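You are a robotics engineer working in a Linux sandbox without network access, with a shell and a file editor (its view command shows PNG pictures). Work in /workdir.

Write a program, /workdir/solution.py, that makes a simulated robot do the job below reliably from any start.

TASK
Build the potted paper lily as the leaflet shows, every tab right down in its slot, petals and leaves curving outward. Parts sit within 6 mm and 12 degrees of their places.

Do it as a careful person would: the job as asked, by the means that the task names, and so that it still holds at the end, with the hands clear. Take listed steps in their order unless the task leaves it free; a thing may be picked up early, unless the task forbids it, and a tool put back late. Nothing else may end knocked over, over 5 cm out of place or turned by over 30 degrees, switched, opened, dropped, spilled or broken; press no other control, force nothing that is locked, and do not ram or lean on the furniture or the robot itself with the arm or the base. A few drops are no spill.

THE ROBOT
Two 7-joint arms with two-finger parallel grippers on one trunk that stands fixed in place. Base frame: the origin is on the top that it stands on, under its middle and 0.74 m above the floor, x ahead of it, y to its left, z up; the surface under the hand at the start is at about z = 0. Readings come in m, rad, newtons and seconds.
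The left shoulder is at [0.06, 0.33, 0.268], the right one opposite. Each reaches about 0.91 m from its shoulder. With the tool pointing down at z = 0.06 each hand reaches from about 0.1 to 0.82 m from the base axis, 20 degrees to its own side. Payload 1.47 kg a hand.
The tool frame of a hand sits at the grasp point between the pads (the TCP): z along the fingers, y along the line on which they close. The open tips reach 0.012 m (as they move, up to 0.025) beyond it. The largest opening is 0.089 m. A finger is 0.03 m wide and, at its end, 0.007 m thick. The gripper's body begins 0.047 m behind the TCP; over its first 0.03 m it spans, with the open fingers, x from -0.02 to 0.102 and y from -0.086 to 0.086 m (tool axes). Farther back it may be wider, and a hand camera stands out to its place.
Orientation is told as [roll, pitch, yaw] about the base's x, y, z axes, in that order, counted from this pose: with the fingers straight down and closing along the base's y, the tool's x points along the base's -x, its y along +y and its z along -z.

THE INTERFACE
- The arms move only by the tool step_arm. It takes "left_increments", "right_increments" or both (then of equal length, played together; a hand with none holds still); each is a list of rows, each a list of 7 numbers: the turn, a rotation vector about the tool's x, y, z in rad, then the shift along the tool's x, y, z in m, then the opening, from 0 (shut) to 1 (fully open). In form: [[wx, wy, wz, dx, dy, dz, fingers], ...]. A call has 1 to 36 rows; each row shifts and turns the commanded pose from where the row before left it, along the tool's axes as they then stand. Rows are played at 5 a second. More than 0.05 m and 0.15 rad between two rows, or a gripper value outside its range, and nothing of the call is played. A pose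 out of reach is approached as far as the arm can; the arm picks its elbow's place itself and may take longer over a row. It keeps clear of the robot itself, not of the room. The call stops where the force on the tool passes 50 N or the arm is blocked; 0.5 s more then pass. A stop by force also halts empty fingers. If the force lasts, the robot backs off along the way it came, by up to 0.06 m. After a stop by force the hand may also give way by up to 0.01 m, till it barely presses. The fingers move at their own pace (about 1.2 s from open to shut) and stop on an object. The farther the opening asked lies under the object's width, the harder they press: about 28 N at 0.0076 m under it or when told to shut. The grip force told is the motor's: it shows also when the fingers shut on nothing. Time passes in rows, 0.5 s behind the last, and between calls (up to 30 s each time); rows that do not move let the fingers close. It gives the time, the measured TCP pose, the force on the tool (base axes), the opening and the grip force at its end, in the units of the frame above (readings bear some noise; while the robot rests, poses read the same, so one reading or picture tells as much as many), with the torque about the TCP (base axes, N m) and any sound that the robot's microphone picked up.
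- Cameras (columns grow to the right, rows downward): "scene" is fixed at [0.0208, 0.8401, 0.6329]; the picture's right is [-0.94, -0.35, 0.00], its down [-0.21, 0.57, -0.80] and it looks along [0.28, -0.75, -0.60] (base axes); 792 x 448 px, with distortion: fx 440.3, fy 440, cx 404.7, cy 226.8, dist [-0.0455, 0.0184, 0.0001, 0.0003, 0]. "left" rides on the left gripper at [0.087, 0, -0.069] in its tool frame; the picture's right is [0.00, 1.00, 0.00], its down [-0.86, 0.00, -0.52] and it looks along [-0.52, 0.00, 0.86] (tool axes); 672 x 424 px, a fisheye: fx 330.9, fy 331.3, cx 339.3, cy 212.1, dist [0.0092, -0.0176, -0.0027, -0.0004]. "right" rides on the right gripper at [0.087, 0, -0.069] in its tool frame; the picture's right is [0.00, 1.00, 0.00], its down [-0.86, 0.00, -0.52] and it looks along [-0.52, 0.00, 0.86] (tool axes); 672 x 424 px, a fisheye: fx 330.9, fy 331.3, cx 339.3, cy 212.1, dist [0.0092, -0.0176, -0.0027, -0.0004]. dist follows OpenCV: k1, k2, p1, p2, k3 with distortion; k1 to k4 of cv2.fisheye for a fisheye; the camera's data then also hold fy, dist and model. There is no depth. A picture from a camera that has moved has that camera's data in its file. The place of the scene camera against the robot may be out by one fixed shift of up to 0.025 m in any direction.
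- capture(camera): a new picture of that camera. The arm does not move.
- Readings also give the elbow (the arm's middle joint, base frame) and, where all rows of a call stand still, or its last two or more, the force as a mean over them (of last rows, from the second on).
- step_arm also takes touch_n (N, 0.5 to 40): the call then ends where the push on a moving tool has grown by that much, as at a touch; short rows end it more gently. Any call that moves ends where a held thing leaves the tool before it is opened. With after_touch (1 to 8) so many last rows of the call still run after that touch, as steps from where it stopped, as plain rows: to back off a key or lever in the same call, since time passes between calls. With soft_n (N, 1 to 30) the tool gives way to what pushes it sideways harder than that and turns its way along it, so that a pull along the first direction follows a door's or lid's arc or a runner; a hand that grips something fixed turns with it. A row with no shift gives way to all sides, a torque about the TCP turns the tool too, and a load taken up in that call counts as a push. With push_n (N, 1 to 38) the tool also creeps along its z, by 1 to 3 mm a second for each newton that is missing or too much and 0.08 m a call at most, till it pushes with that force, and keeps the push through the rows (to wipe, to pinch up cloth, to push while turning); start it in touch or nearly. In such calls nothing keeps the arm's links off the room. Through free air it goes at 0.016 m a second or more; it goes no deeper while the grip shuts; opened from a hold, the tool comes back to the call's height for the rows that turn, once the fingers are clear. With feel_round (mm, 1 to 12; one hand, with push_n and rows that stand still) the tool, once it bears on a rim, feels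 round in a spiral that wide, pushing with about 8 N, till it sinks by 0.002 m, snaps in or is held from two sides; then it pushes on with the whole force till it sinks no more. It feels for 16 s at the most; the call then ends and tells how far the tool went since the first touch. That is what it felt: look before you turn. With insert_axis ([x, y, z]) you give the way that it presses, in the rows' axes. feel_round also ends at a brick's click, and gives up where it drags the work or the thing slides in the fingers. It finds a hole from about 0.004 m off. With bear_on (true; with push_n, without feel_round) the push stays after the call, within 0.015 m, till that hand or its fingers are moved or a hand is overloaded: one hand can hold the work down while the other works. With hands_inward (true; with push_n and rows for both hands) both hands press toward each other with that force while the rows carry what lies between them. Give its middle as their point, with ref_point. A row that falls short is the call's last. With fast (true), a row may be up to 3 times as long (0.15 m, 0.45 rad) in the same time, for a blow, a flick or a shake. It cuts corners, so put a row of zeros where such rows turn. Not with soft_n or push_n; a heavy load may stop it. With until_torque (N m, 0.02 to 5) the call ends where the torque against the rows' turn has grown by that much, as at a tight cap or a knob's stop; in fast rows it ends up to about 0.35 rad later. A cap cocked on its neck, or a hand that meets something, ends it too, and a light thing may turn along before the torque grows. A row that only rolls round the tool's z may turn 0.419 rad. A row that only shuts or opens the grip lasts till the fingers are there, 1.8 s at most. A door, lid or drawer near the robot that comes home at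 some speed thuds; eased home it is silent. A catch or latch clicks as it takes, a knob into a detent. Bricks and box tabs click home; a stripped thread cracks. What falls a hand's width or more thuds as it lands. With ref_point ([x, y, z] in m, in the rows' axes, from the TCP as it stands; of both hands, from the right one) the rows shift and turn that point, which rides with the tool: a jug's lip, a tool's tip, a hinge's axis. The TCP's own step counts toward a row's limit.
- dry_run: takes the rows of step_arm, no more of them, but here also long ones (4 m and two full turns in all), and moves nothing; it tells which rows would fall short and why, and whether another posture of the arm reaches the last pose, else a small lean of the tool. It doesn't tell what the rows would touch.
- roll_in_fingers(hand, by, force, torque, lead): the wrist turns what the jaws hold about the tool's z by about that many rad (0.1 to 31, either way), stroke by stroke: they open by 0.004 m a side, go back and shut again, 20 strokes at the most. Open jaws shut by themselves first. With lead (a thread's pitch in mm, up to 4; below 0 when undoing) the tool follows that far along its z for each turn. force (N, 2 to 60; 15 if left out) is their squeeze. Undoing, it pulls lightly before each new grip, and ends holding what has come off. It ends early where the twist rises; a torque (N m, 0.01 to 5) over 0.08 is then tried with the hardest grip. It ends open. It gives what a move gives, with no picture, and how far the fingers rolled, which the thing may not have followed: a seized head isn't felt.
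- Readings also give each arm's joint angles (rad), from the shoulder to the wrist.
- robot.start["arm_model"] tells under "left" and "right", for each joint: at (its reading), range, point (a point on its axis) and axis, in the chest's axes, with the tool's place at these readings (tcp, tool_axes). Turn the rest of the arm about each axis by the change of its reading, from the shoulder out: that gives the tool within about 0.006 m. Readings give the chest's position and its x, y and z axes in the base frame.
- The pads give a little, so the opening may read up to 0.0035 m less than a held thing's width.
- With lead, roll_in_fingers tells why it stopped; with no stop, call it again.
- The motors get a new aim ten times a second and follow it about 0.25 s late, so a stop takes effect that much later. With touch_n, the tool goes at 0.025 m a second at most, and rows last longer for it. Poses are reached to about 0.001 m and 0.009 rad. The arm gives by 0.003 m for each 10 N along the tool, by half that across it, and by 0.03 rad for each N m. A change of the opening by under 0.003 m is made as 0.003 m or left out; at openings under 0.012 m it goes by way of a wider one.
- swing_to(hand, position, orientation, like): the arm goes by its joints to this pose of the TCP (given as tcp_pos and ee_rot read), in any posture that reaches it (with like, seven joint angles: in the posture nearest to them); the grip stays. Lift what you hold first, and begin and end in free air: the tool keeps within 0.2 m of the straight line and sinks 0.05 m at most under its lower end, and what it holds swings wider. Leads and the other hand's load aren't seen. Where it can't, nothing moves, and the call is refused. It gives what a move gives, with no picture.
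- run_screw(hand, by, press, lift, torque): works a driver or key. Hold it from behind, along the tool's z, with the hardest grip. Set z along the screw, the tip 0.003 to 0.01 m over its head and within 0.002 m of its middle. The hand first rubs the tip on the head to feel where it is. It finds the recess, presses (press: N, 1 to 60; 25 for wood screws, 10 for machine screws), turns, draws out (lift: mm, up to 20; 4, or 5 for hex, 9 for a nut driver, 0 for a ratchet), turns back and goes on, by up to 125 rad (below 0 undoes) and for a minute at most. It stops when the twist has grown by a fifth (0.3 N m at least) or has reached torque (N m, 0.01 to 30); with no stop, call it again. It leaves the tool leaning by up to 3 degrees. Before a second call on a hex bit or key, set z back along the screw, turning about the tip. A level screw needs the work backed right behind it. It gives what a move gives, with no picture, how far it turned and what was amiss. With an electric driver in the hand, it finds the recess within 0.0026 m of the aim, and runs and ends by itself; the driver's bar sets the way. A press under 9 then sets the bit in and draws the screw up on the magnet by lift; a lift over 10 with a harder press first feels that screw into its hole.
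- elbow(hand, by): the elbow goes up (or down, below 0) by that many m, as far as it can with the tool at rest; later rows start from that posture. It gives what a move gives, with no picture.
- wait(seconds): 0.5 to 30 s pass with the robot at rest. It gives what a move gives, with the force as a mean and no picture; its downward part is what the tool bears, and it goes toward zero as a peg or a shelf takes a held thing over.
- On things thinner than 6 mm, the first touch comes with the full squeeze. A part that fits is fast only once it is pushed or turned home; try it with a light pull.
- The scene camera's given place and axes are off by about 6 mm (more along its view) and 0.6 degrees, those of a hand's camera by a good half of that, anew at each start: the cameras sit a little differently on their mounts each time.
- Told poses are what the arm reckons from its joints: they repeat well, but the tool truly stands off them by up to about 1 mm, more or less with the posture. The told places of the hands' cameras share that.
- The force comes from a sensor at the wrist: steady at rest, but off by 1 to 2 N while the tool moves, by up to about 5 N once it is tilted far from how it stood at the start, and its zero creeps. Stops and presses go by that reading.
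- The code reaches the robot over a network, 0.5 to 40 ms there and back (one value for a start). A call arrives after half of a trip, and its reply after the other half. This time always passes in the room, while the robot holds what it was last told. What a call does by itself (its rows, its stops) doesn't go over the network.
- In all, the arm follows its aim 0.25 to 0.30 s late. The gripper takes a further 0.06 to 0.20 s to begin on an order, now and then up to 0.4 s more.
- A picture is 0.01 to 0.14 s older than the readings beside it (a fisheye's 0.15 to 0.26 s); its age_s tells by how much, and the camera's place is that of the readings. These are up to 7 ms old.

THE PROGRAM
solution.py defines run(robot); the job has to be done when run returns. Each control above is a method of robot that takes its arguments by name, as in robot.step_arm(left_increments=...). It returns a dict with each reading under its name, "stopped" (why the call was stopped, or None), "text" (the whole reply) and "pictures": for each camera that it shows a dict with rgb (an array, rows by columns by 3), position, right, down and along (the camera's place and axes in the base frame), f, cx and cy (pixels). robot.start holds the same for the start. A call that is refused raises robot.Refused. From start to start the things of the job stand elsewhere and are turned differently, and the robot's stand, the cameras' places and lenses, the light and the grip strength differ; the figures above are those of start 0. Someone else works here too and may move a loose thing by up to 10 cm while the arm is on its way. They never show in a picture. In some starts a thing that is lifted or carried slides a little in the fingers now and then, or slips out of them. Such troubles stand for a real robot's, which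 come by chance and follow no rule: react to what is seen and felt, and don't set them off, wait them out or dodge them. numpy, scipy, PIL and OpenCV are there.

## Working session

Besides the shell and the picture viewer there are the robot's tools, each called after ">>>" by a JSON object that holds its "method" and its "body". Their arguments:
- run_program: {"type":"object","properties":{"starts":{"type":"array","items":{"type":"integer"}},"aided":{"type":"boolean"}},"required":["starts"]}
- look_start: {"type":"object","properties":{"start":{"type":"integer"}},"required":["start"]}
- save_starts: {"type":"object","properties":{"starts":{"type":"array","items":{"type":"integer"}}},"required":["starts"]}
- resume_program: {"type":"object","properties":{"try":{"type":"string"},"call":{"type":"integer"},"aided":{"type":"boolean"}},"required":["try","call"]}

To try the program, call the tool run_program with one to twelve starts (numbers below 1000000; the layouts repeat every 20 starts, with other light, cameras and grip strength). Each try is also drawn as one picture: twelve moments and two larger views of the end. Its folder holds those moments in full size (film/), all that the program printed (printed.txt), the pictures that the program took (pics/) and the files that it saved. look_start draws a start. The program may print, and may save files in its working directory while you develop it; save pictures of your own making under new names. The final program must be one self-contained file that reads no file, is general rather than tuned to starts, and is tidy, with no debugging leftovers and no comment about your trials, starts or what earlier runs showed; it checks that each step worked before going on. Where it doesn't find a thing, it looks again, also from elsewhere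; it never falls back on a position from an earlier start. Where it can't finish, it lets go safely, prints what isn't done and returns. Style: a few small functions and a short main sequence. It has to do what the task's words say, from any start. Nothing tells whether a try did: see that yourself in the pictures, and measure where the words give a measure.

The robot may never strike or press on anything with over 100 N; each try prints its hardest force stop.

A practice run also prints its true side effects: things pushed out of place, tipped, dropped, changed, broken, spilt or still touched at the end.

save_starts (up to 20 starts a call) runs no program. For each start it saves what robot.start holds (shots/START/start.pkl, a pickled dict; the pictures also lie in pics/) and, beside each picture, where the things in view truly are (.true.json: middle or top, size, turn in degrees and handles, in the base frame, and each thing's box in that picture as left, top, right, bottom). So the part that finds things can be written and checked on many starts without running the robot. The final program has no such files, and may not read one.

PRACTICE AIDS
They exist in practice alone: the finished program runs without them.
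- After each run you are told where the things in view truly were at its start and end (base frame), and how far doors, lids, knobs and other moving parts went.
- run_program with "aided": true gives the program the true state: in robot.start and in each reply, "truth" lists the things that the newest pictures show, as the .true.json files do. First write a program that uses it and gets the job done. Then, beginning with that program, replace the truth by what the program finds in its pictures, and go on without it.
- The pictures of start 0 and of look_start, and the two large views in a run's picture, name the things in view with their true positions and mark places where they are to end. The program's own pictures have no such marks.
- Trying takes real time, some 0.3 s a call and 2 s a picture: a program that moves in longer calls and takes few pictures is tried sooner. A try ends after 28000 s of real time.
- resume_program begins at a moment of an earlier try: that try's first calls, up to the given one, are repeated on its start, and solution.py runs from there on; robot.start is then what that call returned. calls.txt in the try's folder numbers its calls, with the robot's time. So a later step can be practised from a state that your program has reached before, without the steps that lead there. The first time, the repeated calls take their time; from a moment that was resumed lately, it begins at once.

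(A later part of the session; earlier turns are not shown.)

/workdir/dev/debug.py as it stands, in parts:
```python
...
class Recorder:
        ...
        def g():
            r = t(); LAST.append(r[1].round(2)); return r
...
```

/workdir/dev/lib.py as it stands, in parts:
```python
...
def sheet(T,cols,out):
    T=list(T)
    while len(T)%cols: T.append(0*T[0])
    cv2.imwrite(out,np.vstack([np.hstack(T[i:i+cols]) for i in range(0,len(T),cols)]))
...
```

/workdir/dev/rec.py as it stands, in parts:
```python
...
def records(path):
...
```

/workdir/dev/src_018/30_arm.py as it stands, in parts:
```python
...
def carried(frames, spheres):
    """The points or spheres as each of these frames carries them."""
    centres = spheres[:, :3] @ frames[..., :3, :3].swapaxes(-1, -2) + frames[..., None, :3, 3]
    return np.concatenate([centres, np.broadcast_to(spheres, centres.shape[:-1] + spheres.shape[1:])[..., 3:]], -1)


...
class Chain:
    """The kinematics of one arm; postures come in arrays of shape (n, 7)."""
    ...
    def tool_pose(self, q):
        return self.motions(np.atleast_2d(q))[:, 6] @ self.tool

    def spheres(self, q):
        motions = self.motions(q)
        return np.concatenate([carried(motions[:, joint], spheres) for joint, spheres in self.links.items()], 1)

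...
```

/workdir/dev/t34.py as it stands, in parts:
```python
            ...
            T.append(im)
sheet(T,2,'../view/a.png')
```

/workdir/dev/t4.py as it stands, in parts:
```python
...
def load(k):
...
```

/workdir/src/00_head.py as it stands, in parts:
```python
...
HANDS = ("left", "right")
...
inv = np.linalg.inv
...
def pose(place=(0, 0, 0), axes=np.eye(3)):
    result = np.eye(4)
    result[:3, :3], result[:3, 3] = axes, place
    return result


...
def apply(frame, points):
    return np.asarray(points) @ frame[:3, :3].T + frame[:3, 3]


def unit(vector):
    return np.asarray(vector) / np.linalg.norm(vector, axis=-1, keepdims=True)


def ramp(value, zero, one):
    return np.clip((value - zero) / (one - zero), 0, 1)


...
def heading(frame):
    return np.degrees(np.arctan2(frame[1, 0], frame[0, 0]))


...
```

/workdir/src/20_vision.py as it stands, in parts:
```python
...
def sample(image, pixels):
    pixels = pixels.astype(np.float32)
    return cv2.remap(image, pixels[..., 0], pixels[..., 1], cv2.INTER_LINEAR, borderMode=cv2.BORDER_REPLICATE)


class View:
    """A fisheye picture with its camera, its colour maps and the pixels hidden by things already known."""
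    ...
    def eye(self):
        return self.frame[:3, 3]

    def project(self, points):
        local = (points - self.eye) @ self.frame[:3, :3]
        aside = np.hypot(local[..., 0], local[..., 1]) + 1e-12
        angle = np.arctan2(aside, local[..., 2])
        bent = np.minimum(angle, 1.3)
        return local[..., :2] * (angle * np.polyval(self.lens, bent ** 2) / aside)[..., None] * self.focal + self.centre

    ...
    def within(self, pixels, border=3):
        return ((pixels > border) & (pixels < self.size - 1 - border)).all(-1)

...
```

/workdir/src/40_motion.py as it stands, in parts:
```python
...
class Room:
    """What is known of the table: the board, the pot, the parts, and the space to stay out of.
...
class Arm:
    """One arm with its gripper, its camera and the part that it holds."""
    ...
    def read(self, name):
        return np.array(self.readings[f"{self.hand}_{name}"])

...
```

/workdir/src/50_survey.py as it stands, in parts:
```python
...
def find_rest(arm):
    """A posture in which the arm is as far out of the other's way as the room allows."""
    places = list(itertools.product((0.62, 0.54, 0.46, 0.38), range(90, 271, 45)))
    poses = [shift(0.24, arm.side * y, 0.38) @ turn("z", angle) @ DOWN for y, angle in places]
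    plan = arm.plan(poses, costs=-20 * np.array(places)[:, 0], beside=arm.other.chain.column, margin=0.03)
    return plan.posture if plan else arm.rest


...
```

```bash
cd /workdir/dev; export OMP_NUM_THREADS=1; cat > t38.py <<'E'
import warnings; warnings.simplefilter('ignore')
from lib import *
class Rb: pass
def setup(k):
    d=glob.glob(f'/workdir/runs/01[01]_start{k}')[0]; pot,board,parts,rests,mounts=pickle.load(open(d+'/room.pkl','rb'))
    rb=Rb(); rb.start=pickle.load(open(d+'/rec.pkl','rb')); rd=dict(rb.start); room=Room(); room.pot,room.board,room.site=pot,board,board
    arms=l,rr=[Arm(rb,rd,room,h) for h in HANDS]; l.other,rr.other=rr,l
    return arms,room,rd,parts
if __name__=='__main__':
  for k in range(20):
    arms,room,rd,parts=setup(k); out=[]
    for a in arms:
        r=find_rest(a); out+=[a.hand[0], 'NONE' if r is a.rest else '', (a.chain.tool_pose(r)[0,:3,3]*1000).round(), r.round(1)]
    print(k,room.pot[:2,3],round(heading(room.site),1),*out)
E
python3 t38.py
```

```text
0 [0.315 0.075] -0.2 l  [240. 620. 380.] [-0.6 -0.5 -0.3  2.  -0.2  1.6 -2.4] r  [ 240. -540.  380.] [-0.4 -0.7 -0.3  2.2 -0.2  1.6 -2.2]
1 [ 0.315 -0.125] 0.0 l  [240. 620. 380.] [-0.6 -0.5 -0.3  2.  -0.1  1.6 -2.5] r  [ 240. -620.  380.] [-0.7 -0.5 -0.2  2.  -0.1  1.6  0.7]
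2 [ 0.265 -0.075] 0.2 l  [240. 620. 380.] [-0.6 -0.5 -0.3  2.  -0.1  1.6 -2.5] r  [ 240. -620.  380.] [-0.4 -0.5 -0.5  2.  -0.2  1.6 -2.3]
3 [0.314 0.175] 0.1 l  [240. 620. 380.] [-0.7 -0.5 -0.3  2.  -0.1  1.6  0.7] r NONE [389.  41. 338.] [ 0.7  0.1  0.1  1.7 -0.   1.4 -2.3]
4 [ 0.264 -0.075] -0.1 l  [240. 620. 380.] [-0.6 -0.5 -0.3  2.  -0.1  1.6 -2.5] r  [ 240. -620.  380.] [-0.4 -0.5 -0.4  2.  -0.2  1.6 -2.4]
5 [0.315 0.025] -0.3 l  [240. 620. 380.] [-0.6 -0.5 -0.3  2.  -0.1  1.6 -2.5] r  [ 240. -540.  380.] [-0.4 -0.7 -0.3  2.2 -0.2  1.6 -2.2]
6 [0.315 0.075] -0.0 l  [240. 620. 380.] [-0.5 -0.5 -0.4  2.  -0.2  1.6 -2.4] r  [ 240. -540.  380.] [-0.4 -0.7 -0.3  2.2 -0.2  1.6 -2.2]
7 [ 0.315 -0.025] 0.1 l  [240. 620. 380.] [-0.6 -0.5 -0.3  2.  -0.1  1.6 -2.5] r  [ 240. -620.  380.] [-0.4 -0.5 -0.4  2.  -0.2  1.6 -2.4]
8 [0.315 0.025] -0.2 l  [240. 620. 380.] [-0.4 -0.5 -0.5  2.  -0.2  1.6 -2.3] r  [ 240. -540.  380.] [-0.4 -0.7 -0.3  2.2 -0.2  1.6 -2.2]
9 [0.264 0.075] -0.1 l  [240. 620. 380.] [-0.6 -0.5 -0.3  2.  -0.2  1.6 -2.4] r  [ 240. -540.  380.] [-0.5 -0.7 -0.2  2.2 -0.1  1.6 -2.2]
10 [0.315 0.025] -0.1 l  [240. 620. 380.] [-0.6 -0.5 -0.3  2.  -0.1  1.6 -2.5] r  [ 240. -540.  380.] [-0.5 -0.7 -0.2  2.2 -0.2  1.6 -2.2]
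11 [0.315 0.025] 0.1 l  [240. 620. 380.] [-0.6 -0.5 -0.3  2.  -0.1  1.6 -2.5] r  [ 240. -540.  380.] [-0.3 -0.7 -0.3  2.2 -0.2  1.7 -2.2]
12 [0.315 0.175] 0.0 l  [240. 620. 380.] [-0.7 -0.5 -0.3  2.  -0.1  1.6  0.7] r NONE [455.  88. 288.] [ 0.7  0.3  0.1  1.4 -0.   1.4 -2.3]
13 [0.314 0.075] 0.0 l  [240. 620. 380.] [-0.7 -0.5 -0.2  2.  -0.1  1.6  0.7] r  [ 240. -540.  380.] [-0.4 -0.7 -0.3  2.2 -0.2  1.6 -2.2]
14 [ 0.316 -0.025] -0.1 l  [240. 620. 380.] [-0.6 -0.5 -0.3  2.  -0.1  1.6 -2.5] r  [ 240. -620.  380.] [-0.5 -0.5 -0.4  2.  -0.2  1.6 -2.4]
15 [ 0.265 -0.075] 0.1 l  [240. 620. 380.] [-0.6 -0.5 -0.3  2.  -0.1  1.6 -2.5] r  [ 240. -620.  380.] [-0.5 -0.5 -0.4  2.  -0.2  1.6 -2.4]
16 [ 0.316 -0.025] -0.1 l  [240. 620. 380.] [-0.5 -0.5 -0.3  2.  -0.2  1.6 -2.4] r  [ 240. -620.  380.] [-0.6 -0.5 -0.3  2.  -0.1  1.6 -2.5]
17 [ 0.265 -0.075] -0.1 l  [240. 620. 380.] [-0.6 -0.5 -0.3  2.  -0.1  1.6 -2.5] r  [ 240. -620.  380.] [-0.4 -0.5 -0.4  2.  -0.2  1.6 -2.4]
18 [ 0.315 -0.225] 0.1 l  [240. 620. 380.] [-0.6 -0.5 -0.3  2.  -0.1  1.6 -2.5] r  [ 240. -620.  380.] [-0.6 -0.5 -0.3  2.  -0.1  1.6  0.7]
19 [ 0.315 -0.125] -0.0 l  [240. 620. 380.] [-0.6 -0.5 -0.3  2.  -0.1  1.6 -2.5] r  [ 240. -620.  380.] [-0.7 -0.5 -0.2  2.  -0.1  1.6  0.7]
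```

```bash
cd /workdir; head -40 runs/019_start272/log.txt | cut -c1-200; cat runs/019_start272/printed.txt | head -30; ls runs/019_start272 runs/019_start272/film
```

```text
1 2.8 swing l [360.8 277.6 481.2] q [-0.32 -0.51  0.23  1.77  0.25  1.84  2.27] F [-0.1, 0.2, -0.4] w 0.0889 0.0 dq 0.008  
2 4.4 swing l [264.5 228.6 558.9] q [ 0.24 -0.65  0.18  1.63 -0.06  1.97  1.5 ] F [-0.5, -0.2, 0.1] w 0.0889 0.1 dq 0.017  
3 6.0 swing l [180.2 262.5 629.9] q [ 0.81 -0.8   0.14  1.5  -0.36  2.12  0.74] F [0.1, -0.1, -0.3] w 0.0889 0.0 dq 0.035  
4 7.5 swing l [240.2 189.8 485.9] q [ 0.82 -0.95  0.13  2.13 -0.31  1.66  0.91] F [0.3, -0.1, 0.1] w 0.0889 0.1 dq 0.004  
5 8.8 swing l [241.2 200.1 355.3] q [ 0.87 -1.25  0.12  2.65 -0.32  1.41  0.93] F [-0.1, 0.3, 0.1] w 0.0889 0.2 dq 0.032  
7 capture left
8 13.0 swing l [303.4 170.7 525.1] q [ 0.8  -0.77  0.06  1.98 -0.36  1.56  0.79] F [0.1, 0.2, -0.2] w 0.0889 0.0 dq 0.004  
9 15.4 swing l [382.8 374.6 418.3] q [ 0.18 -0.56 -0.01  2.07 -0.42  1.59  1.48] F [0.0, 0.0, -0.1] w 0.0889 0.0 dq 0.038  
10 17.1 swing l [273.3 576.8 316.6] q [-0.37 -0.35 -0.12  2.17 -0.49  1.63  2.19] F [-0.1, -0.1, 0.2] w 0.0889 0.1 dq 0.010  
12 capture left
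13 20.8 swing l [273.3 298.3 315.5] q [-0.62 -0.63  0.69  2.21  0.07  1.89  2.5 ] F [-0.1, -0.3, 0.2] w 0.0889 0.1 dq 0.004  
15 capture left
16 23.5 swing l [316.  245.1 254.6] q [-0.12 -0.48  0.44  2.35  0.06  1.54  1.89] F [0.4, -0.1, 0.2] w 0.0889 0.1 dq 0.002  
17 25.0 swing l [318.7 162.1 179.4] q [ 0.37 -0.33  0.2   2.48  0.05  1.18  1.26] F [0.0, -0.1, 0.2] w 0.0889 0.1 dq 0.015  
19 capture left
20 27.5 swing l [338.8 192.8 220.5] q [ 0.27 -0.38  0.11  2.41  0.13  1.3   1.75] F [-0.4, -0.3, 0.2] w 0.0889 0.0 dq 0.024  
22 capture left
23 31.9 swing l [336.9 182.4 199.3] q [ 0.39 -0.35  0.08  2.44  0.05  1.23 -0.36] F [-0.1, 0.1, -0.1] w 0.0889 0.0 dq 0.017  
24 35.0 swing l [334.  169.7 177.7] q [ 0.49 -0.3   0.06  2.47 -0.02  1.16 -2.46] F [-0.1, 0.0, 0.4] w 0.0889 0.0 dq 0.016  
26 capture left
27 37.7 swing l [325.2 162.9 223.8] q [ 0.41 -0.39  0.08  2.41  0.12  1.29 -1.88] F [-0.1, 0.1, -0.2] w 0.0889 0.1 dq 0.034  
29 capture left
calibrated left [-1.5 -0.4  7.2] pot err [-0.4  0.5] 6
30 42.0 swing l [385.8 398.5 306.9] q [-0.07 -0.43 -0.13  2.22 -0.02  1.44 -0.58] F [0.0, -0.2, 0.2] w 0.0889 0.1 dq 0.005  
31 44.2 swing l [240.1 620.6 380.5] q [-0.54 -0.48 -0.35  2.02 -0.16  1.57  0.72] F [0.1, -0.1, -0.3] w 0.0889 0.0 dq 0.006  
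32 46.1 swing r [ 273.7 -263.2  316.3] q [ 0.33 -0.53 -0.26  2.27  0.2   1.82 -2.48] F [-0.1, 0.1, 0.6] w 0.0889 0.2 dq 0.014  
34 capture right
35 49.4 swing r [274.2  16.8 315.4] q [ 0.59 -0.16  0.12  2.01  0.53  1.49 -2.01] F [-0.1, -0.3, 0.1] w 0.0889 0.0 dq 0.039  
37 capture right
38 53.9 swing r [319.  161.  179.1] q [0.82 0.32 0.22 1.8  0.16 1.02 0.22] F [-0.2, -0.1, 0.0] w 0.0889 0.1 dq 0.008  
40 capture right
41 56.7 swing r [332.2 175.9 223.9] q [ 0.82  0.32  0.22  1.68  0.13  1.1  -0.47] F [-0.1, 0.7, 0.2] w 0.0889 0.1 dq 0.004  
43 capture right
44 60.6 swing r [322.4 157.4 178.3] q [ 0.83  0.22  0.23  1.98  0.06  0.78 -1.39] F [-0.3, -0.1, 0.3] w 0.0889 0.1 dq 0.008  
46 capture right
47 64.5 swing r [318. 153. 200.] q [0.89 0.16 0.19 1.99 0.   0.81 0.3 ] F [0.0, -0.1, 0.4] w 0.0889 0.1 dq 0.052  
48 67.2 swing r [314.1 146.8 219.9] q [ 0.89  0.1   0.21  2.   -0.08  0.84  1.98] F [0.2, -0.1, 0.5] w 0.0889 0.1 dq 0.044  
50 capture right
calibrated right [-2.6 -1.  -0.2] pot err [ 0.6 -0.5] 6
   board [0. 0.]
Trying again: the right hand cannot set the petal at 120 degrees as it holds it
Trying again: the right arm stopped (right hand): the arm was blocked; the commanded pose is now the measured one
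Trying again: the right hand cannot set the petal at 120 degrees as it holds it
The lily is built.
real 1525 calls 711
runs/019_start272:
calls.txt
film
film.png
log.txt
pics
printed.txt
rec.pkl
refits.pkl
solution.py
tiles.png

runs/019_start272/film:
00_0s.png
01_35s.png
02_99s.png
03_140s.png
04_196s.png
05_281s.png
06_348s.png
07_502s.png
08_711s.png
09_879s.png
10_1029s.png
11_1193s.png
```

```bash
cd /workdir; grep -n -B6 -A6 "blocked" runs/019_start272/log.txt | cut -c1-220 | head -40; grep -l blocked runs/*/log.txt; grep -h blocked runs/*/log.txt | cut -c1-200
```

```text
278-276 461.8 step_ l [105.  491.3  65.6] q [-0.83 -0.48 -0.28  2.97 -0.36  1.03 -0.09] F [0.4, -0.6, -0.5] w 0.0055 25.6   
279-277 468.1 swing l [343.  346.7 219.9] q [-0.12 -0.43 -0.11  2.47  0.2   1.36  1.26] F [0.2, -0.8, -0.2] w 0.0055 25.7 dq 0.004  
280-278 470.5 swing l [293.8  75.  331.4] q [ 0.3  -0.59  0.09  2.39  0.7   1.38  1.97] F [0.2, -0.6, -0.6] w 0.0055 25.7 dq 0.015  
281-279 471.8 swing l [222.2  21.5 277.1] q [ 0.49 -0.74  0.1   2.76  1.12  1.14  2.06] F [0.3, -0.8, -0.3] w 0.0055 25.9 dq 0.016  
282-280 472.7 step_ r [461.9  27.9 321. ] q [ 0.56  0.21  0.2   1.52 -0.04  1.42 -2.38] F [0.09, -0.13, -0.14] w 0.0464 0.0   
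283-281 474.2 swing r [358.6 -47.1 326.2] q [ 0.58 -0.28 -0.02  2.1   0.39  1.31 -2.49] F [-0.2, -0.2, 0.3] w 0.0464 0.1 dq 0.006  
284:282 476.7 swing r [277.  -78.4 307.7] q [ 0.53 -0.68 -0.16  2.59  0.78  1.24 -2.58] F [0.3, -0.2, 0.4] w 0.0464 0.0 dq 0.094 stopped (right hand): the arm was blocked; the commanded pose is now the measured one 
285:!! SETBACK the right arm stopped (right hand): the arm was blocked; the commanded pose is now the measured one
286-283 478.1 swing r [365.5 -41.1 323.5] q [ 0.57 -0.23 -0.    2.05  0.38  1.33 -2.49] F [0.3, -0.2, 0.5] w 0.0464 0.1 dq 0.005  
287-284 479.6 swing r [462.1  28.1 320.9] q [ 0.64  0.21  0.1   1.51 -0.02  1.42 -2.4 ] F [-0.2, 0.2, 0.3] w 0.0464 0.1 dq 0.046  
288-285 482.8 swing l [185.5  26.1 193.6] q [ 0.72 -0.38  0.22  2.52  0.48  1.16  1.2 ] F [0.4, -0.5, 0.0] w 0.0055 25.8 dq 0.030  
289-286 484.4 swing l [198.5 -10.1 146.4] q [ 0.88 -0.01  0.41  2.28 -0.19  1.17  0.37] F [0.1, -0.2, -0.3] w 0.0055 25.9 dq 0.128  
290-287 485.8 swing l [181.8 -24.6  94.8] q [ 1.1   0.16  0.36  2.27 -0.48  1.13 -0.12] F [0.0, -0.4, -0.5] w 0.0055 25.5 dq 0.031  
291-288 489.8 step_ l [197.7  -6.1  52.2] q [ 1.07  0.22  0.32  2.35 -0.56  1.   -0.08] F [0.5, -0.7, -0.2] w 0.0055 25.8   
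runs/019_start272/log.txt
282 476.7 swing r [277.  -78.4 307.7] q [ 0.53 -0.68 -0.16  2.59  0.78  1.24 -2.58] F [0.3, -0.2, 0.4] w 0.0464 0.0 dq 0.094 stopped (right hand): the arm was blocked; the commanded pose is now the me
!! SETBACK the right arm stopped (right hand): the arm was blocked; the commanded pose is now the measured one
```

View /workdir/runs/019_start272/film/08_711s.png

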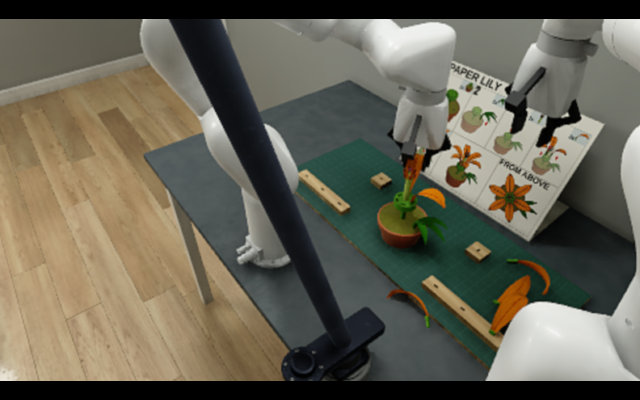

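```bash
cd /workdir/dev; export OMP_NUM_THREADS=1; cat rec.py | head -30; cat > t39.py <<'E'
from t38 import *
arms,room,rd,parts=setup(12); l,r=arms; room.floor=0
f=open('../runs/019_start272/rec.pkl','rb'); st=pickle.load(f); n=0
print(room.site[:3,3], st['chest position'])
while True:
    try: c=pickle.load(f); x=pickle.load(f)
    except EOFError: break
    n+=1
    if n==282:
        print(c, x['text'][:900]); q=np.array(x['right_joint angles']); print(x['right_elbow'])
        ch=Chain(st,'right')
        for qq in (q,np.array(c[1]['like'])):
            S=ch.spheres(qq[None])[0]; print(np.c_[S, S[:,1]-S[:,3]][:17])
        break
E
python3 t39.py
```

```text
from lib import *
def records(path):
    f=open(path+'/rec.pkl','rb'); out=[]
    while True:
        try: out.append(pickle.load(f))
        except EOFError: break
    for x in out:
        if isinstance(x,dict):
            for p in (x.get('pictures') or {}).values(): p['rgb']=cv2.imdecode(p['rgb'],1)
    return out[0], list(zip(out[1::2],out[2::2]))
[0.315 0.174 0.   ] [-0.0, -0.0, 0.2682]
('swing_to', {'hand': 'right', 'position': [0.26219526366007107, -0.08153035055773433, 0.3110007944957124], 'orientation': [0.7915179215640392, 0.5729141907573454, -0.21239785944788847], 'like': [0.6023640996466613, -0.772869322910176, -0.24921723013092922, 2.683709127770636, 0.8239268325981937, 1.204376592930518, -2.580574376974664]}) clock: 476.7
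left_tcp_pos: [0.2222, 0.0211, 0.2774]
left_ee_rot: [-0.743, -0.634, -0.876]
left_wrist_force: [0.3, -0.5, -0.3]
left_torque: [0.01, 0.03, -0.04]
left_width: 0.0055
left_grasp_force: 25.8
left_joint angles: [0.487, -0.744, 0.105, 2.763, 1.124, 1.138, 2.058]
left_elbow: [-0.0838, 0.3999, 0.5191]
right_tcp_pos: [0.277, -0.0784, 0.3077]
right_ee_rot: [0.684, 0.516, -0.237]
right_wrist_force: [0.3, -0.2, 0.4]
right_torque: [-0.03, -0.01, 0.05]
right_width: 0.0464
right_grasp_force: 0.0
right_joint angles: [0.532, -0.679, -0.155, 2.594, 0.782, 1.236, -2.585]
right_elbow: [-0.0589, -0.4099, 0.529]
the right forearm leant on something, up to 192 N
chest position: [-0.0, -0.0, 0.2682]
chest axes: [[1.0, 0.0, 0.0], [0.0, 1.0, 0.0], [0.0, 0.0, 1.0]]
hardest press of base, trunk or arm so far: 190 N
stops so far: 1
stopped (right hand): the arm was blocked; the commanded pose is now th
[-0.0589, -0.4099, 0.529]
[[ 0.085 -0.373  0.268  0.056 -0.429]
 [ 0.06  -0.33   0.268  0.056 -0.386]
 [ 0.035 -0.287  0.268  0.056 -0.343]
 [ 0.028 -0.349  0.314  0.058 -0.407]
 [-0.003 -0.367  0.359  0.058 -0.425]
 [-0.035 -0.386  0.405  0.058 -0.444]
 [-0.067 -0.405  0.451  0.058 -0.463]
 [-0.099 -0.423  0.496  0.058 -0.481]
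 [-0.04  -0.456  0.524  0.052 -0.508]
 [-0.06  -0.41   0.529  0.052 -0.462]
 [-0.08  -0.364  0.534  0.052 -0.416]
 [ 0.001 -0.39   0.588  0.054 -0.444]
 [ 0.053 -0.365  0.567  0.054 -0.419]
 [ 0.104 -0.34   0.546  0.054 -0.394]
 [ 0.155 -0.316  0.526  0.054 -0.37 ]
 [ 0.207 -0.291  0.505  0.054 -0.345]
 [ 0.259 -0.298  0.452  0.046 -0.344]]
[[ 0.088 -0.371  0.268  0.056 -0.427]
 [ 0.06  -0.33   0.268  0.056 -0.386]
 [ 0.032 -0.289  0.268  0.056 -0.345]
 [ 0.026 -0.353  0.31   0.058 -0.411]
 [-0.007 -0.376  0.352  0.058 -0.434]
 [-0.041 -0.4    0.394  0.058 -0.458]
 [-0.075 -0.423  0.436  0.058 -0.481]
 [-0.109 -0.446  0.478  0.058 -0.504]
 [-0.051 -0.481  0.505  0.052 -0.533]
 [-0.071 -0.436  0.513  0.052 -0.488]
 [-0.091 -0.391  0.522  0.052 -0.443]
 [-0.008 -0.419  0.571  0.054 -0.473]
 [ 0.042 -0.392  0.551  0.054 -0.446]
 [ 0.092 -0.366  0.53   0.054 -0.42 ]
 [ 0.142 -0.339  0.509  0.054 -0.393]
 [ 0.193 -0.313  0.488  0.054 -0.367]
 [ 0.243 -0.313  0.432  0.046 -0.359]]
```

```bash
cd /workdir/dev; export OMP_NUM_THREADS=1; cat > t40.py <<'E'
from rec import *
T=[]
for k in range(20):
    d=glob.glob(f'/workdir/runs/01[01]_start{k}')[0]; pot,board,parts,rests,mounts=pickle.load(open(d+'/room.pkl','rb'))
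    st,calls=records(d)
    best=None
    for (name,kw),r in calls:
        if name=='capture' and kw['camera']=='right' and isinstance(r,dict):
            v=View(r['pictures']['right'],mounts[1] if not isinstance(mounts,dict) else mounts['right'])
            if best is None or v.eye[1]<best.eye[1]: best=v
    v=best; x,y=np.meshgrid(np.arange(-.4,.45,.003),np.arange(-.4,-.85,-.002))
    P=np.stack([x+pot[0,3],y+pot[1,3],0*x],-1); px=v.project(P)
    im=(255*(sample(v.image,px)[:,:,::-1]/255.)**.6).astype(np.uint8)*v.within(px)[...,None].astype(np.uint8)
    im=np.ascontiguousarray(im)
    for yy in (-.68,-.73,-.78): r_=int((-.4-yy)/.002); im[r_,::6]=(0,255,255) if yy==-.73 else (255,0,255)
    cv2.putText(im,f'{k} {pot[1,3]:.2f}',(4,16),0,.5,(255,255,255),2); T.append(im)
sheet(T,5,'../view/a.png')
E
python3 t40.py; cd ..; grep -h "leant\|hardest press" runs/*/calls.txt | head; grep -l "leant" runs/*/calls.txt
```

```text
(no output)
```

View /workdir/view/a.png

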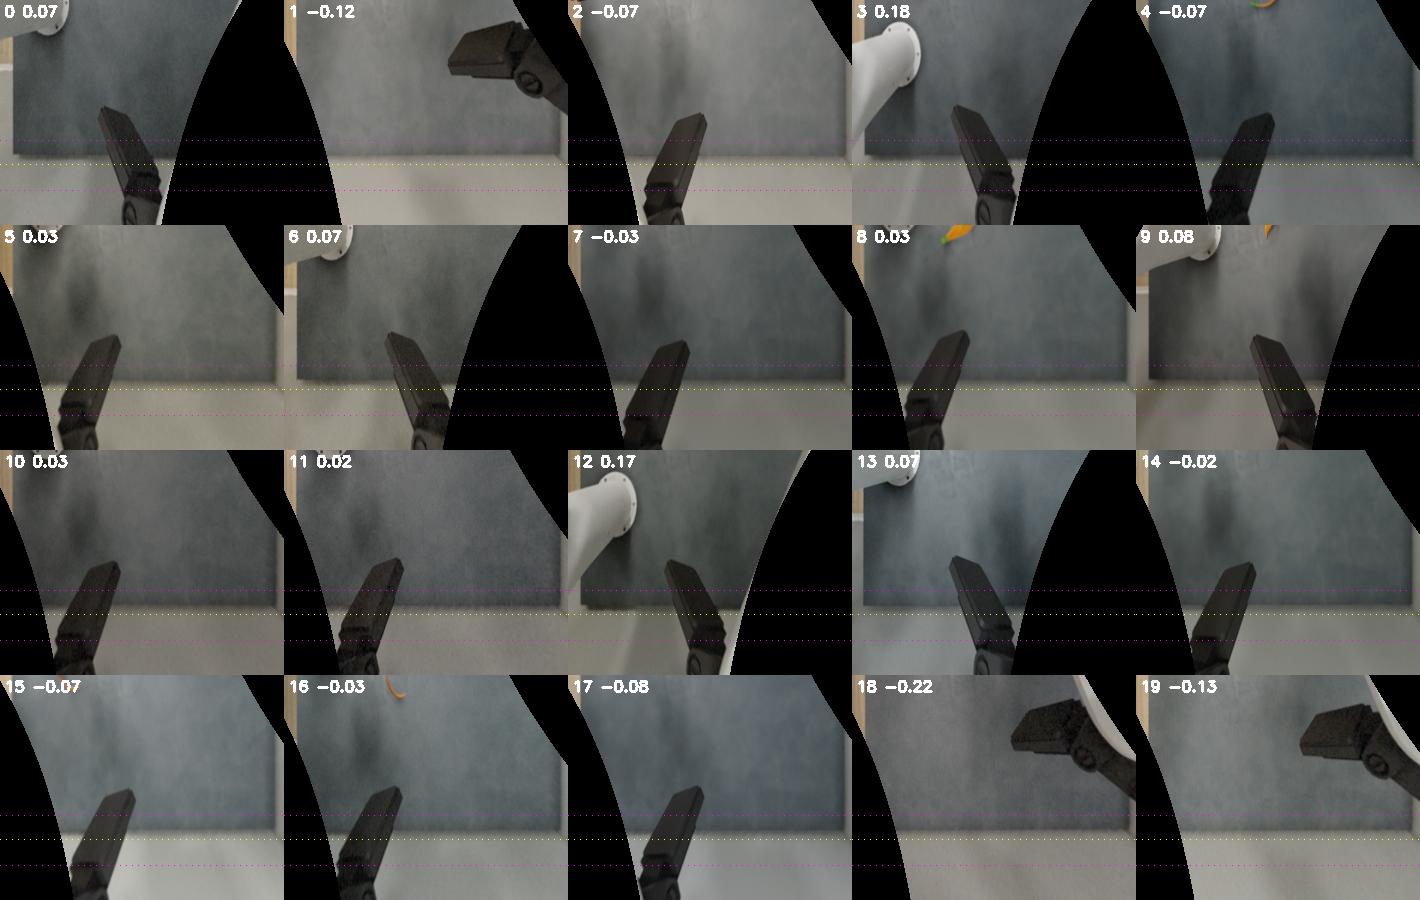

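```bash
cd /workdir/dev; export OMP_NUM_THREADS=1; cat > t41.py <<'E'
from rec import *
def scene(st,rd,p,z=1.6):
    R=np.array([p['right'],p['down'],p['along']]); Km=np.array([[p['f'],0,p['cx']],[0,p['fy'],p['cy']],[0,0,1]])
    im=cv2.resize(p['rgb'][:,:,::-1],None,fx=z,fy=z,interpolation=cv2.INTER_CUBIC)
    for h in HANDS:
        ch=Chain(st,h); S=np.vstack([ch.spheres(np.array(rd[h+'_joint angles'])[None])[0],ch.column]); L=(S[:,:3]-p['position'])@R.T
        px=cv2.projectPoints(L,np.zeros(3),np.zeros(3),Km,np.array(p['dist']))[0][:,0]
        for u,l,s in zip(px,L,S): cv2.circle(im,tuple(np.round(u*z).astype(int)),int(z*p['f']*s[3]/l[2]),(0,0,255),1)
    return im
T=[]
for k in (12,3):
    d=glob.glob(f'/workdir/runs/01[01]_start{k}')[0]; st=pickle.load(open(d+'/rec.pkl','rb')); p=st['pictures']['scene']; p['rgb']=cv2.imdecode(p['rgb'],1)
    T.append(scene(st,st,p,1.2))
sheet(T,1,'../view/a.png')
print(st['arm_model']['right'])
E
python3 t41.py
```

```text
{'at': [0.747, 0.05899, 0.10036, 1.65422, -0.00524, 1.42908, -2.29424], 'range': [[-3.05433, 3.05433], [-2.02458, 2.05949], [-3.05433, 3.05433], [-0.05236, 3.15905], [-3.05433, 3.05433], [-1.65806, 3.10669], [-3.05433, 3.05433]], 'point': [[0.06, -0.33, 0.0], [0.06, -0.33, 0.0], [0.0727, -0.3183, 0.2925], [0.1074, -0.279, 0.2894], [0.3392, -0.0167, 0.3176], [0.3392, -0.0167, 0.3176], [0.3894, 0.0403, 0.2206]], 'axis': [[0.0, 0.0, 1.0], [-0.6795, 0.7337, 0.0], [0.0433, 0.0401, 0.9983], [-0.7495, 0.662, 0.0059], [0.6547, 0.7425, -0.1417], [-0.75, 0.6615, 0.0007], [-0.0009, 0.0, -1.0]], 'slides': [False, False, False, False, False, False, False], 'tcp': [0.3893, 0.0403, 0.0708], 'tool_axes': [[-1.0, -0.0006, 0.0009], [-0.0006, 1.0, 0.0], [-0.0009, 0.0, -1.0]]}
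```

View /workdir/view/a.png

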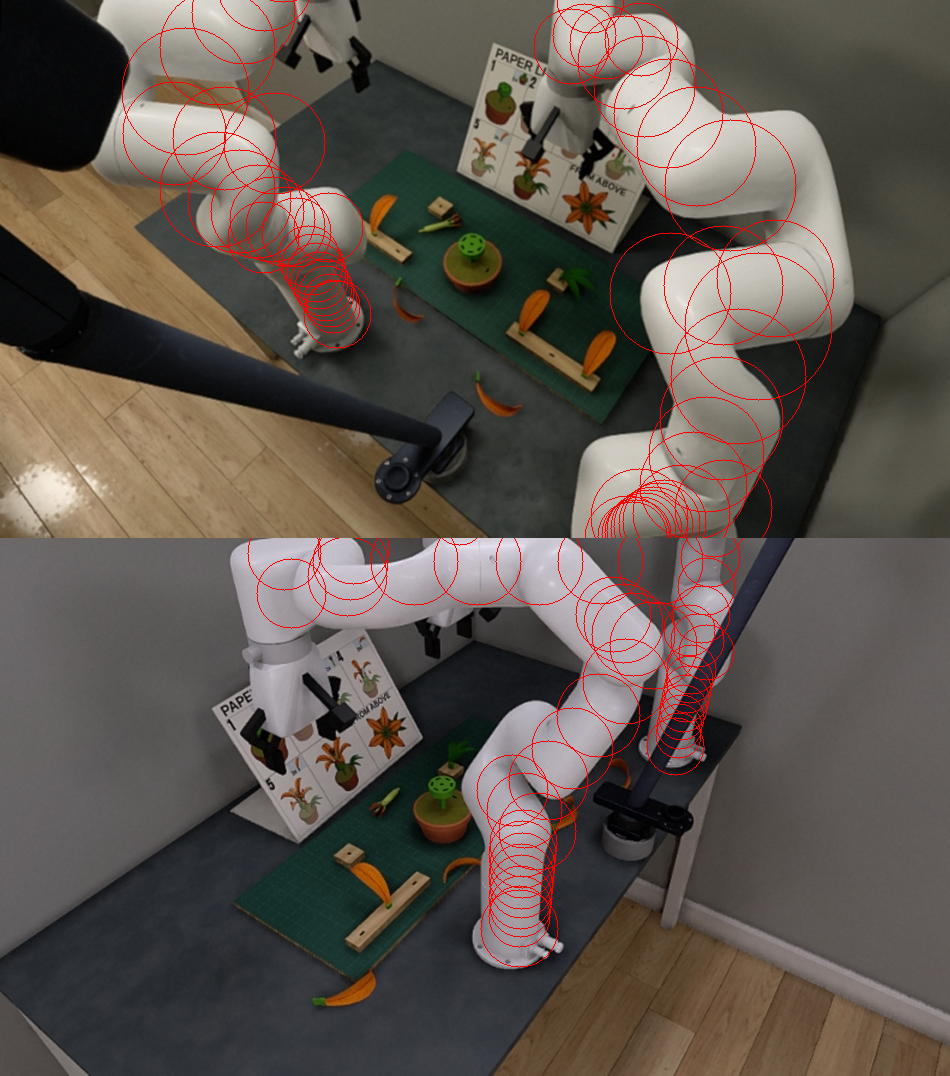

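```bash
cd /workdir/dev; export OMP_NUM_THREADS=1; cat > t42.py <<'E'
from rec import *
import matplotlib; matplotlib.use('Agg')
E
python3 t42.py 2>&1 | tail -1
cat > t42.py <<'E'
from rec import *
files=sorted(glob.glob('/workdir/runs/01[0189]_start*/rec.pkl')); print(len(files))
T=[];D=[]
for f in files:
    st=pickle.load(open(f,'rb')); p=st['pictures']['scene']; p['rgb']=cv2.imdecode(p['rgb'],1); D.append(st)
    T.append(cv2.resize(p['rgb'][:,:,::-1],(264,150),interpolation=cv2.INTER_AREA))
    cv2.putText(T[-1],str(len(T)-1),(4,16),0,.5,(0,255,255),2)
sheet(T,6,'../view/a.png'); pickle.dump(D,open('/tmp/scenes.pkl','wb'))
E
python3 t42.py
```

```text
ModuleNotFoundError: No module named 'matplotlib'
36
```

View /workdir/view/a.png

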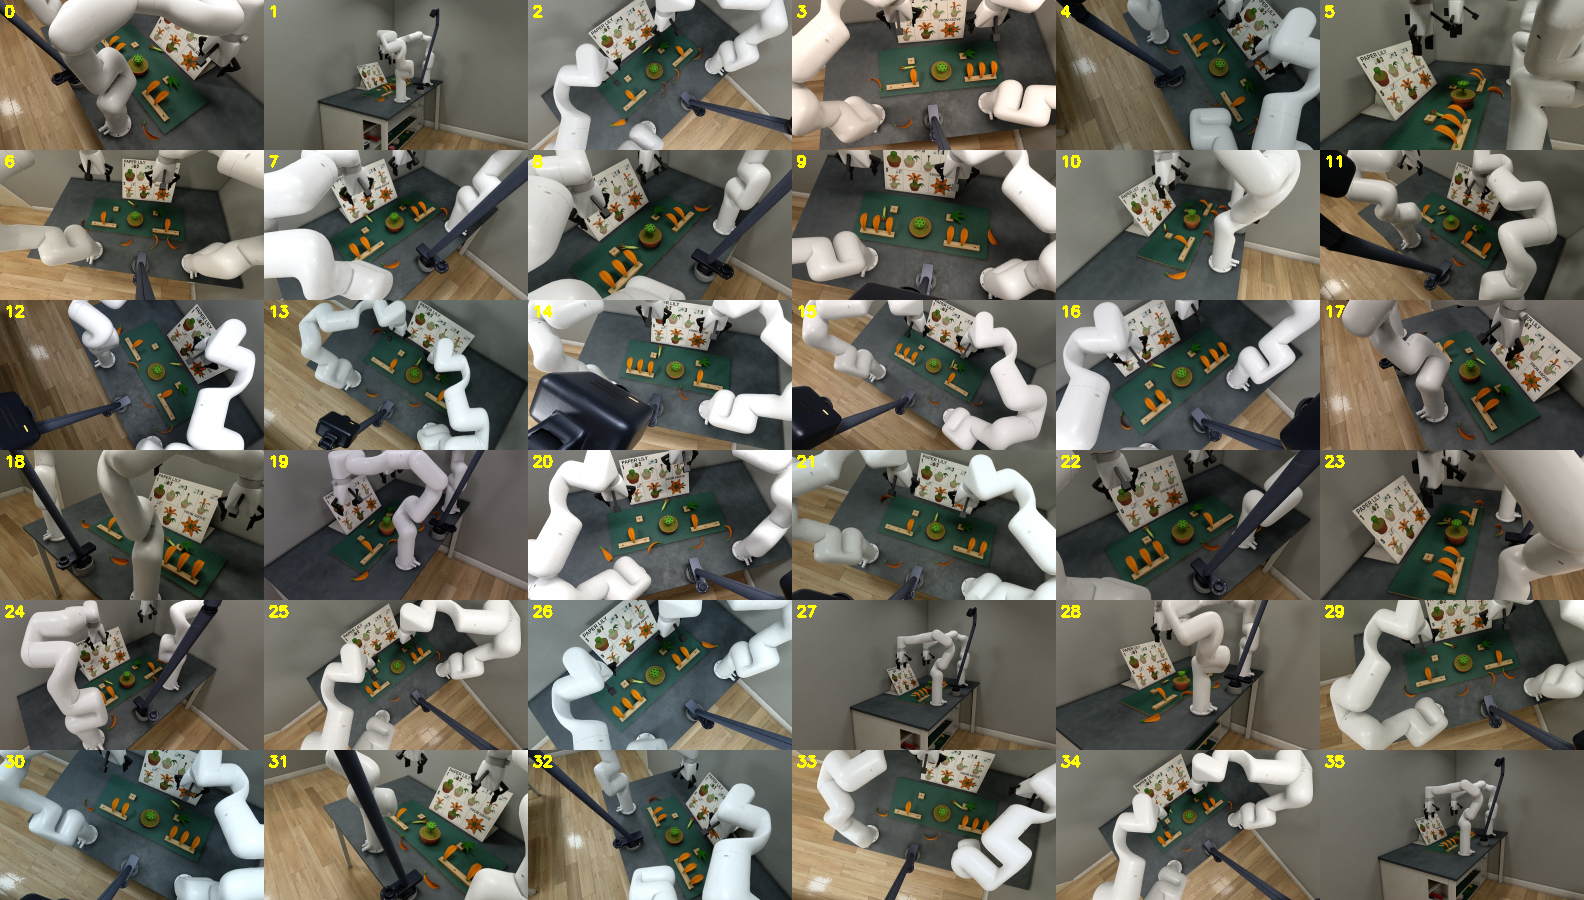

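```bash
cd /workdir/dev; export OMP_NUM_THREADS=1; cat > t43.py <<'E'
from rec import *
D=pickle.load(open('/tmp/scenes.pkl','rb'))
def linkframe(st,h,j):
    ch=Chain(st,h); p,a=ch.points,ch.axes
    if j==0: o,y,z=p[1],a[1],a[0]
    if j==1: o,y,z=p[1],a[1],a[2]
    if j==2: o,y,z=p[3],a[3],a[2]
    if j==3: o,y,z=p[3],a[3],a[4]
    if j==4: o,y,z=p[5],a[5],a[4]
    if j==5: o,y,z=p[5],a[5],a[6]
    y=unit(y-z*(y@z)); return pose(o,np.c_[np.cross(y,z),y,z])
def proj(p,P,d=0):
    R=np.array([p['right'],p['down'],p['along']]); L=(P-p['position']-d)@R.T; z=np.maximum(L[:,2],.02); x,y=L[:,0]/z,L[:,1]/z; r=np.minimum(x*x+y*y,2.5); k=p['dist']
    f=1+k[0]*r+k[1]*r*r; u=np.c_[x*f*p['f']+p['cx'],y*f*p['fy']+p['cy']]; H,W=p['rgb'].shape[:2]
    return u,(L[:,2]>.1)&(u[:,0]>0)&(u[:,0]<W-1)&(u[:,1]>0)&(u[:,1]<H-1)
def look_(m,u): u=np.clip(np.round(u),0,np.array(m.shape[::-1])-1).astype(int); return m[u[:,1],u[:,0]]
for st in D:
    p=st['pictures']['scene']; im=cv2.GaussianBlur(p['rgb'].astype(np.float32),(0,0),.8); g=im.mean(2)
    P=np.vstack([Chain(st,h).spheres(np.array(st[h+'_joint angles'])[None])[0][:,:3] for h in HANDS]+[Chain(st,h).column[:,:3] for h in HANDS]); u,ok=proj(p,P)
    c=np.array([look_(im[...,i],u[ok]) for i in range(3)]).T; c=c[c.mean(1)>=np.median(c.mean(1))].mean(0)
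    ch=im/(g[...,None]+1)-c/c.mean(); p['m']=ramp(g/c.mean(),.45,.62)*ramp(np.linalg.norm(ch,axis=2),.2,.12); p['unk']=g<.2*c.mean()*0; p['d']=np.zeros(3)
G=np.mgrid[-.16:.161:.008,-.16:.161:.008,-.22:.30:.008]; sh=G.shape[1:]; G=G.reshape(3,-1).T
def carve(j):
    s=np.zeros(len(G)); n=s+1
    for st in D:
        p=st['pictures']['scene']
        for h in HANDS:
            u,ok=proj(p,apply(linkframe(st,h,j),G),p['d']); s+=ok*look_(p['m'],u); n=n+ok
    return s/n
for it in range(3):
    V=[carve(j) for j in range(6)]
    if it==2: break
    for st in D:
        p=st['pictures']['scene']; P=np.vstack([apply(linkframe(st,h,j),G[V[j]>np.percentile(V[j],96)][::9]) for h in HANDS for j in range(6)])
        ok0=proj(p,P)[1]; P=P[ok0]; ax=np.array([p['right'],p['down']])
        ds=[np.array([a,b])@ax for a in np.arange(-.028,.029,.004) for b in np.arange(-.028,.029,.004)]
        mb=cv2.GaussianBlur(p['m'],(0,0),4)
        p['d']=ds[int(np.argmax([look_(mb,proj(p,P,d)[0]).mean()-8*d@d for d in ds]))]
pickle.dump((G,sh,V,[st['pictures']['scene']['d'] for st in D]),open('/tmp/carve.pkl','wb'))
E
cat > t44.py <<'E'
from rec import *
src=open('t43.py').read(); exec(src[src.index('D=pickle'):src.index('def proj')])
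G,sh,V,_=pickle.load(open('/tmp/carve.pkl','rb')); st=D[0]; ch=Chain(st,'right'); T=[]
S=np.vstack([ch.spheres(ch.zero[None])[0],ch.column])
for ax in (0,1):
  for j in range(6):
    v=V[j].reshape(sh); m=v.max(ax).T[::-1]; m=np.clip((m-.45)/(m.max()-.45),0,1); im=cv2.cvtColor(cv2.resize((255*m**1.5).astype(np.uint8),None,fx=6,fy=6,interpolation=cv2.INTER_LINEAR),8)
    f=lambda a,z:(int(((a+.16)/.008+.5)*6),int((sh[2]-.5-(z+.22)/.008)*6))
    for s in carried(inv(linkframe(st,'right',j)),S): cv2.circle(im,f(s[1-ax],s[2]),int(s[3]/.008*6),(0,0,255),1)
    for a in np.arange(-.15,.16,.05):
        for z in np.arange(-.2,.3,.05): cv2.circle(im,f(a,z),1+(abs(a)<1e-6 and abs(z)<1e-6)*2,(255,160,0),-1)
    cv2.putText(im,f'link{j+1} {"yx"[ax]}z',(4,16),0,.5,(0,255,255),1); T.append(im)
sheet(T,6,'../view/a.png')
E
time python3 t43.py && python3 t44.py
```

```text
real	0m30.716s
user	0m30.337s
sys	0m0.281s
```

View /workdir/view/a.png

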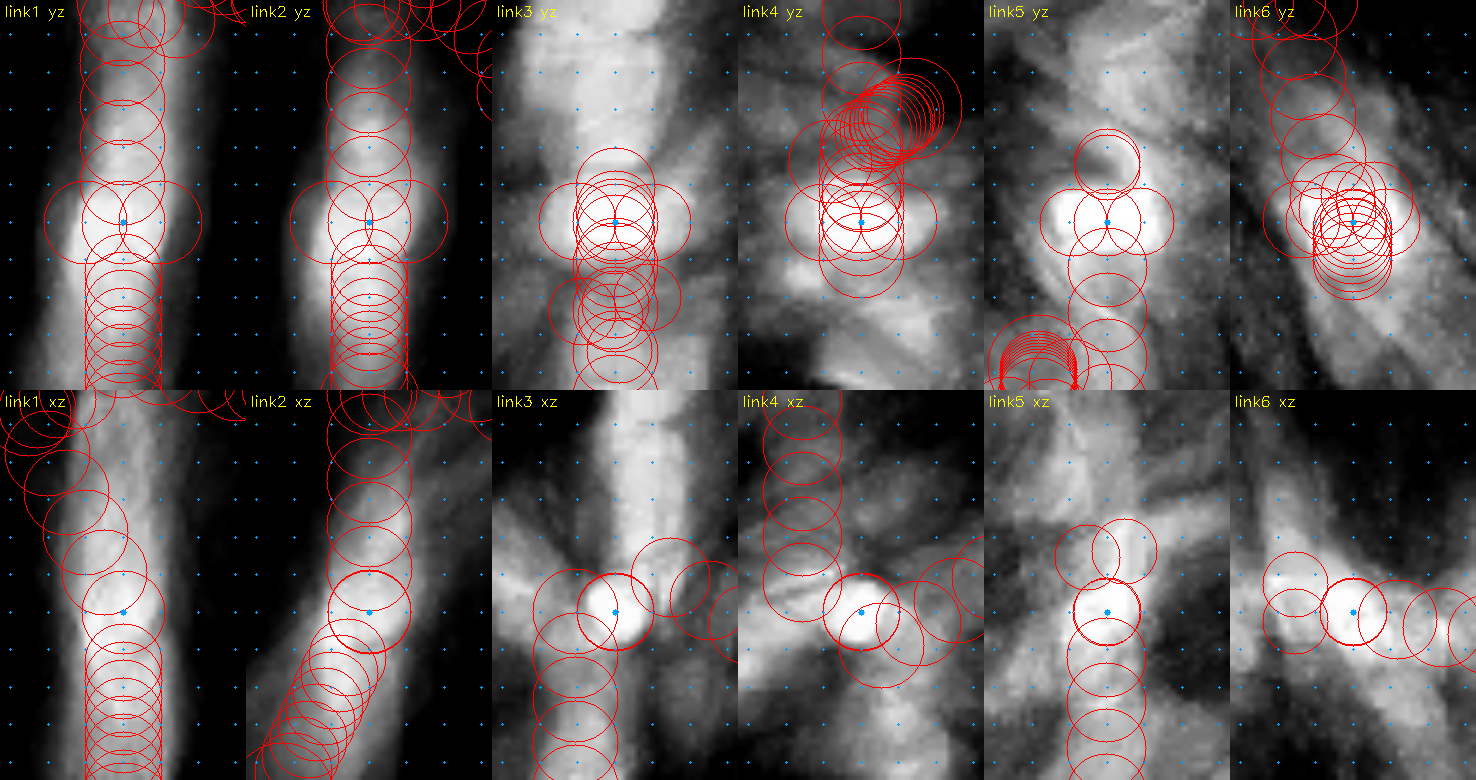

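```bash
cd /workdir/dev; export OMP_NUM_THREADS=1; cat > t45.py <<'E'
from rec import *
src=open('t43.py').read(); exec(src[src.index('D=pickle'):src.index('def look_')])
dd=pickle.load(open('/tmp/carve.pkl','rb'))[3]
M={0:[((0,.075,0),(0,.01,-.11),4,.05),((0,.075,0),(0,.0,0),3,.05)],
   1:[((0,-.035,0),(0,0,.19),5,.052)],
   2:[((-.0525,0,-.09),(0,.03,0),3,.048)],
   3:[((0,.03,0),(0,-.085,0),4,.048),((0,-.085,0),(-.0775,-.055,.085),3,.048),((-.0775,-.055,.085),(-.0775,0,.16),3,.046)],
   4:[((0,0,-.17),(0,-.06,-.06),4,.042),((0,-.06,0),(0,.03,0),3,.042)]}
exec(open('M.py').read()) if os.path.exists('M.py') else None
T=[]
for i in map(int,sys.argv[1:]):
    st=D[i]; p=st['pictures']['scene']; H,W=p['rgb'].shape[:2]; z=790/W
    im=cv2.resize(p['rgb'][:,:,::-1],(790,int(H*z)),interpolation=cv2.INTER_CUBIC)
    for h in HANDS:
        for j,segs in M.items():
            for a,b,n,r in segs:
                P=apply(linkframe(st,h,j),np.linspace(a,b,n)); u,ok=proj(p,P,dd[i]); L=(P-p['position'])@p['along']
                for uu,l in zip(u,L):
                    if l>.15: cv2.circle(im,tuple(np.round(uu*z).astype(int)),int(z*p['f']*r/l),[(0,0,255),(0,160,0),(255,0,0),(200,0,200),(0,140,255),(0,0,0)][j],1)
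    T.append(cv2.copyMakeBorder(im,0,max(0,480-len(im)),0,0,0)[:480])
sheet(T,2,'../view/a.png')
print(apply(inv(linkframe(st,h,3)),Chain(st,h).points[4]),apply(inv(linkframe(st,h,2)),Chain(st,h).points[2]),apply(inv(linkframe(st,h,5)),Chain(st,h).points[6]))
E
python3 t45.py 11 15 24 33 13 29
```

```text
[-0.077 -0.     0.343] [-0.052  0.    -0.   ] [-0.076  0.     0.097]
```

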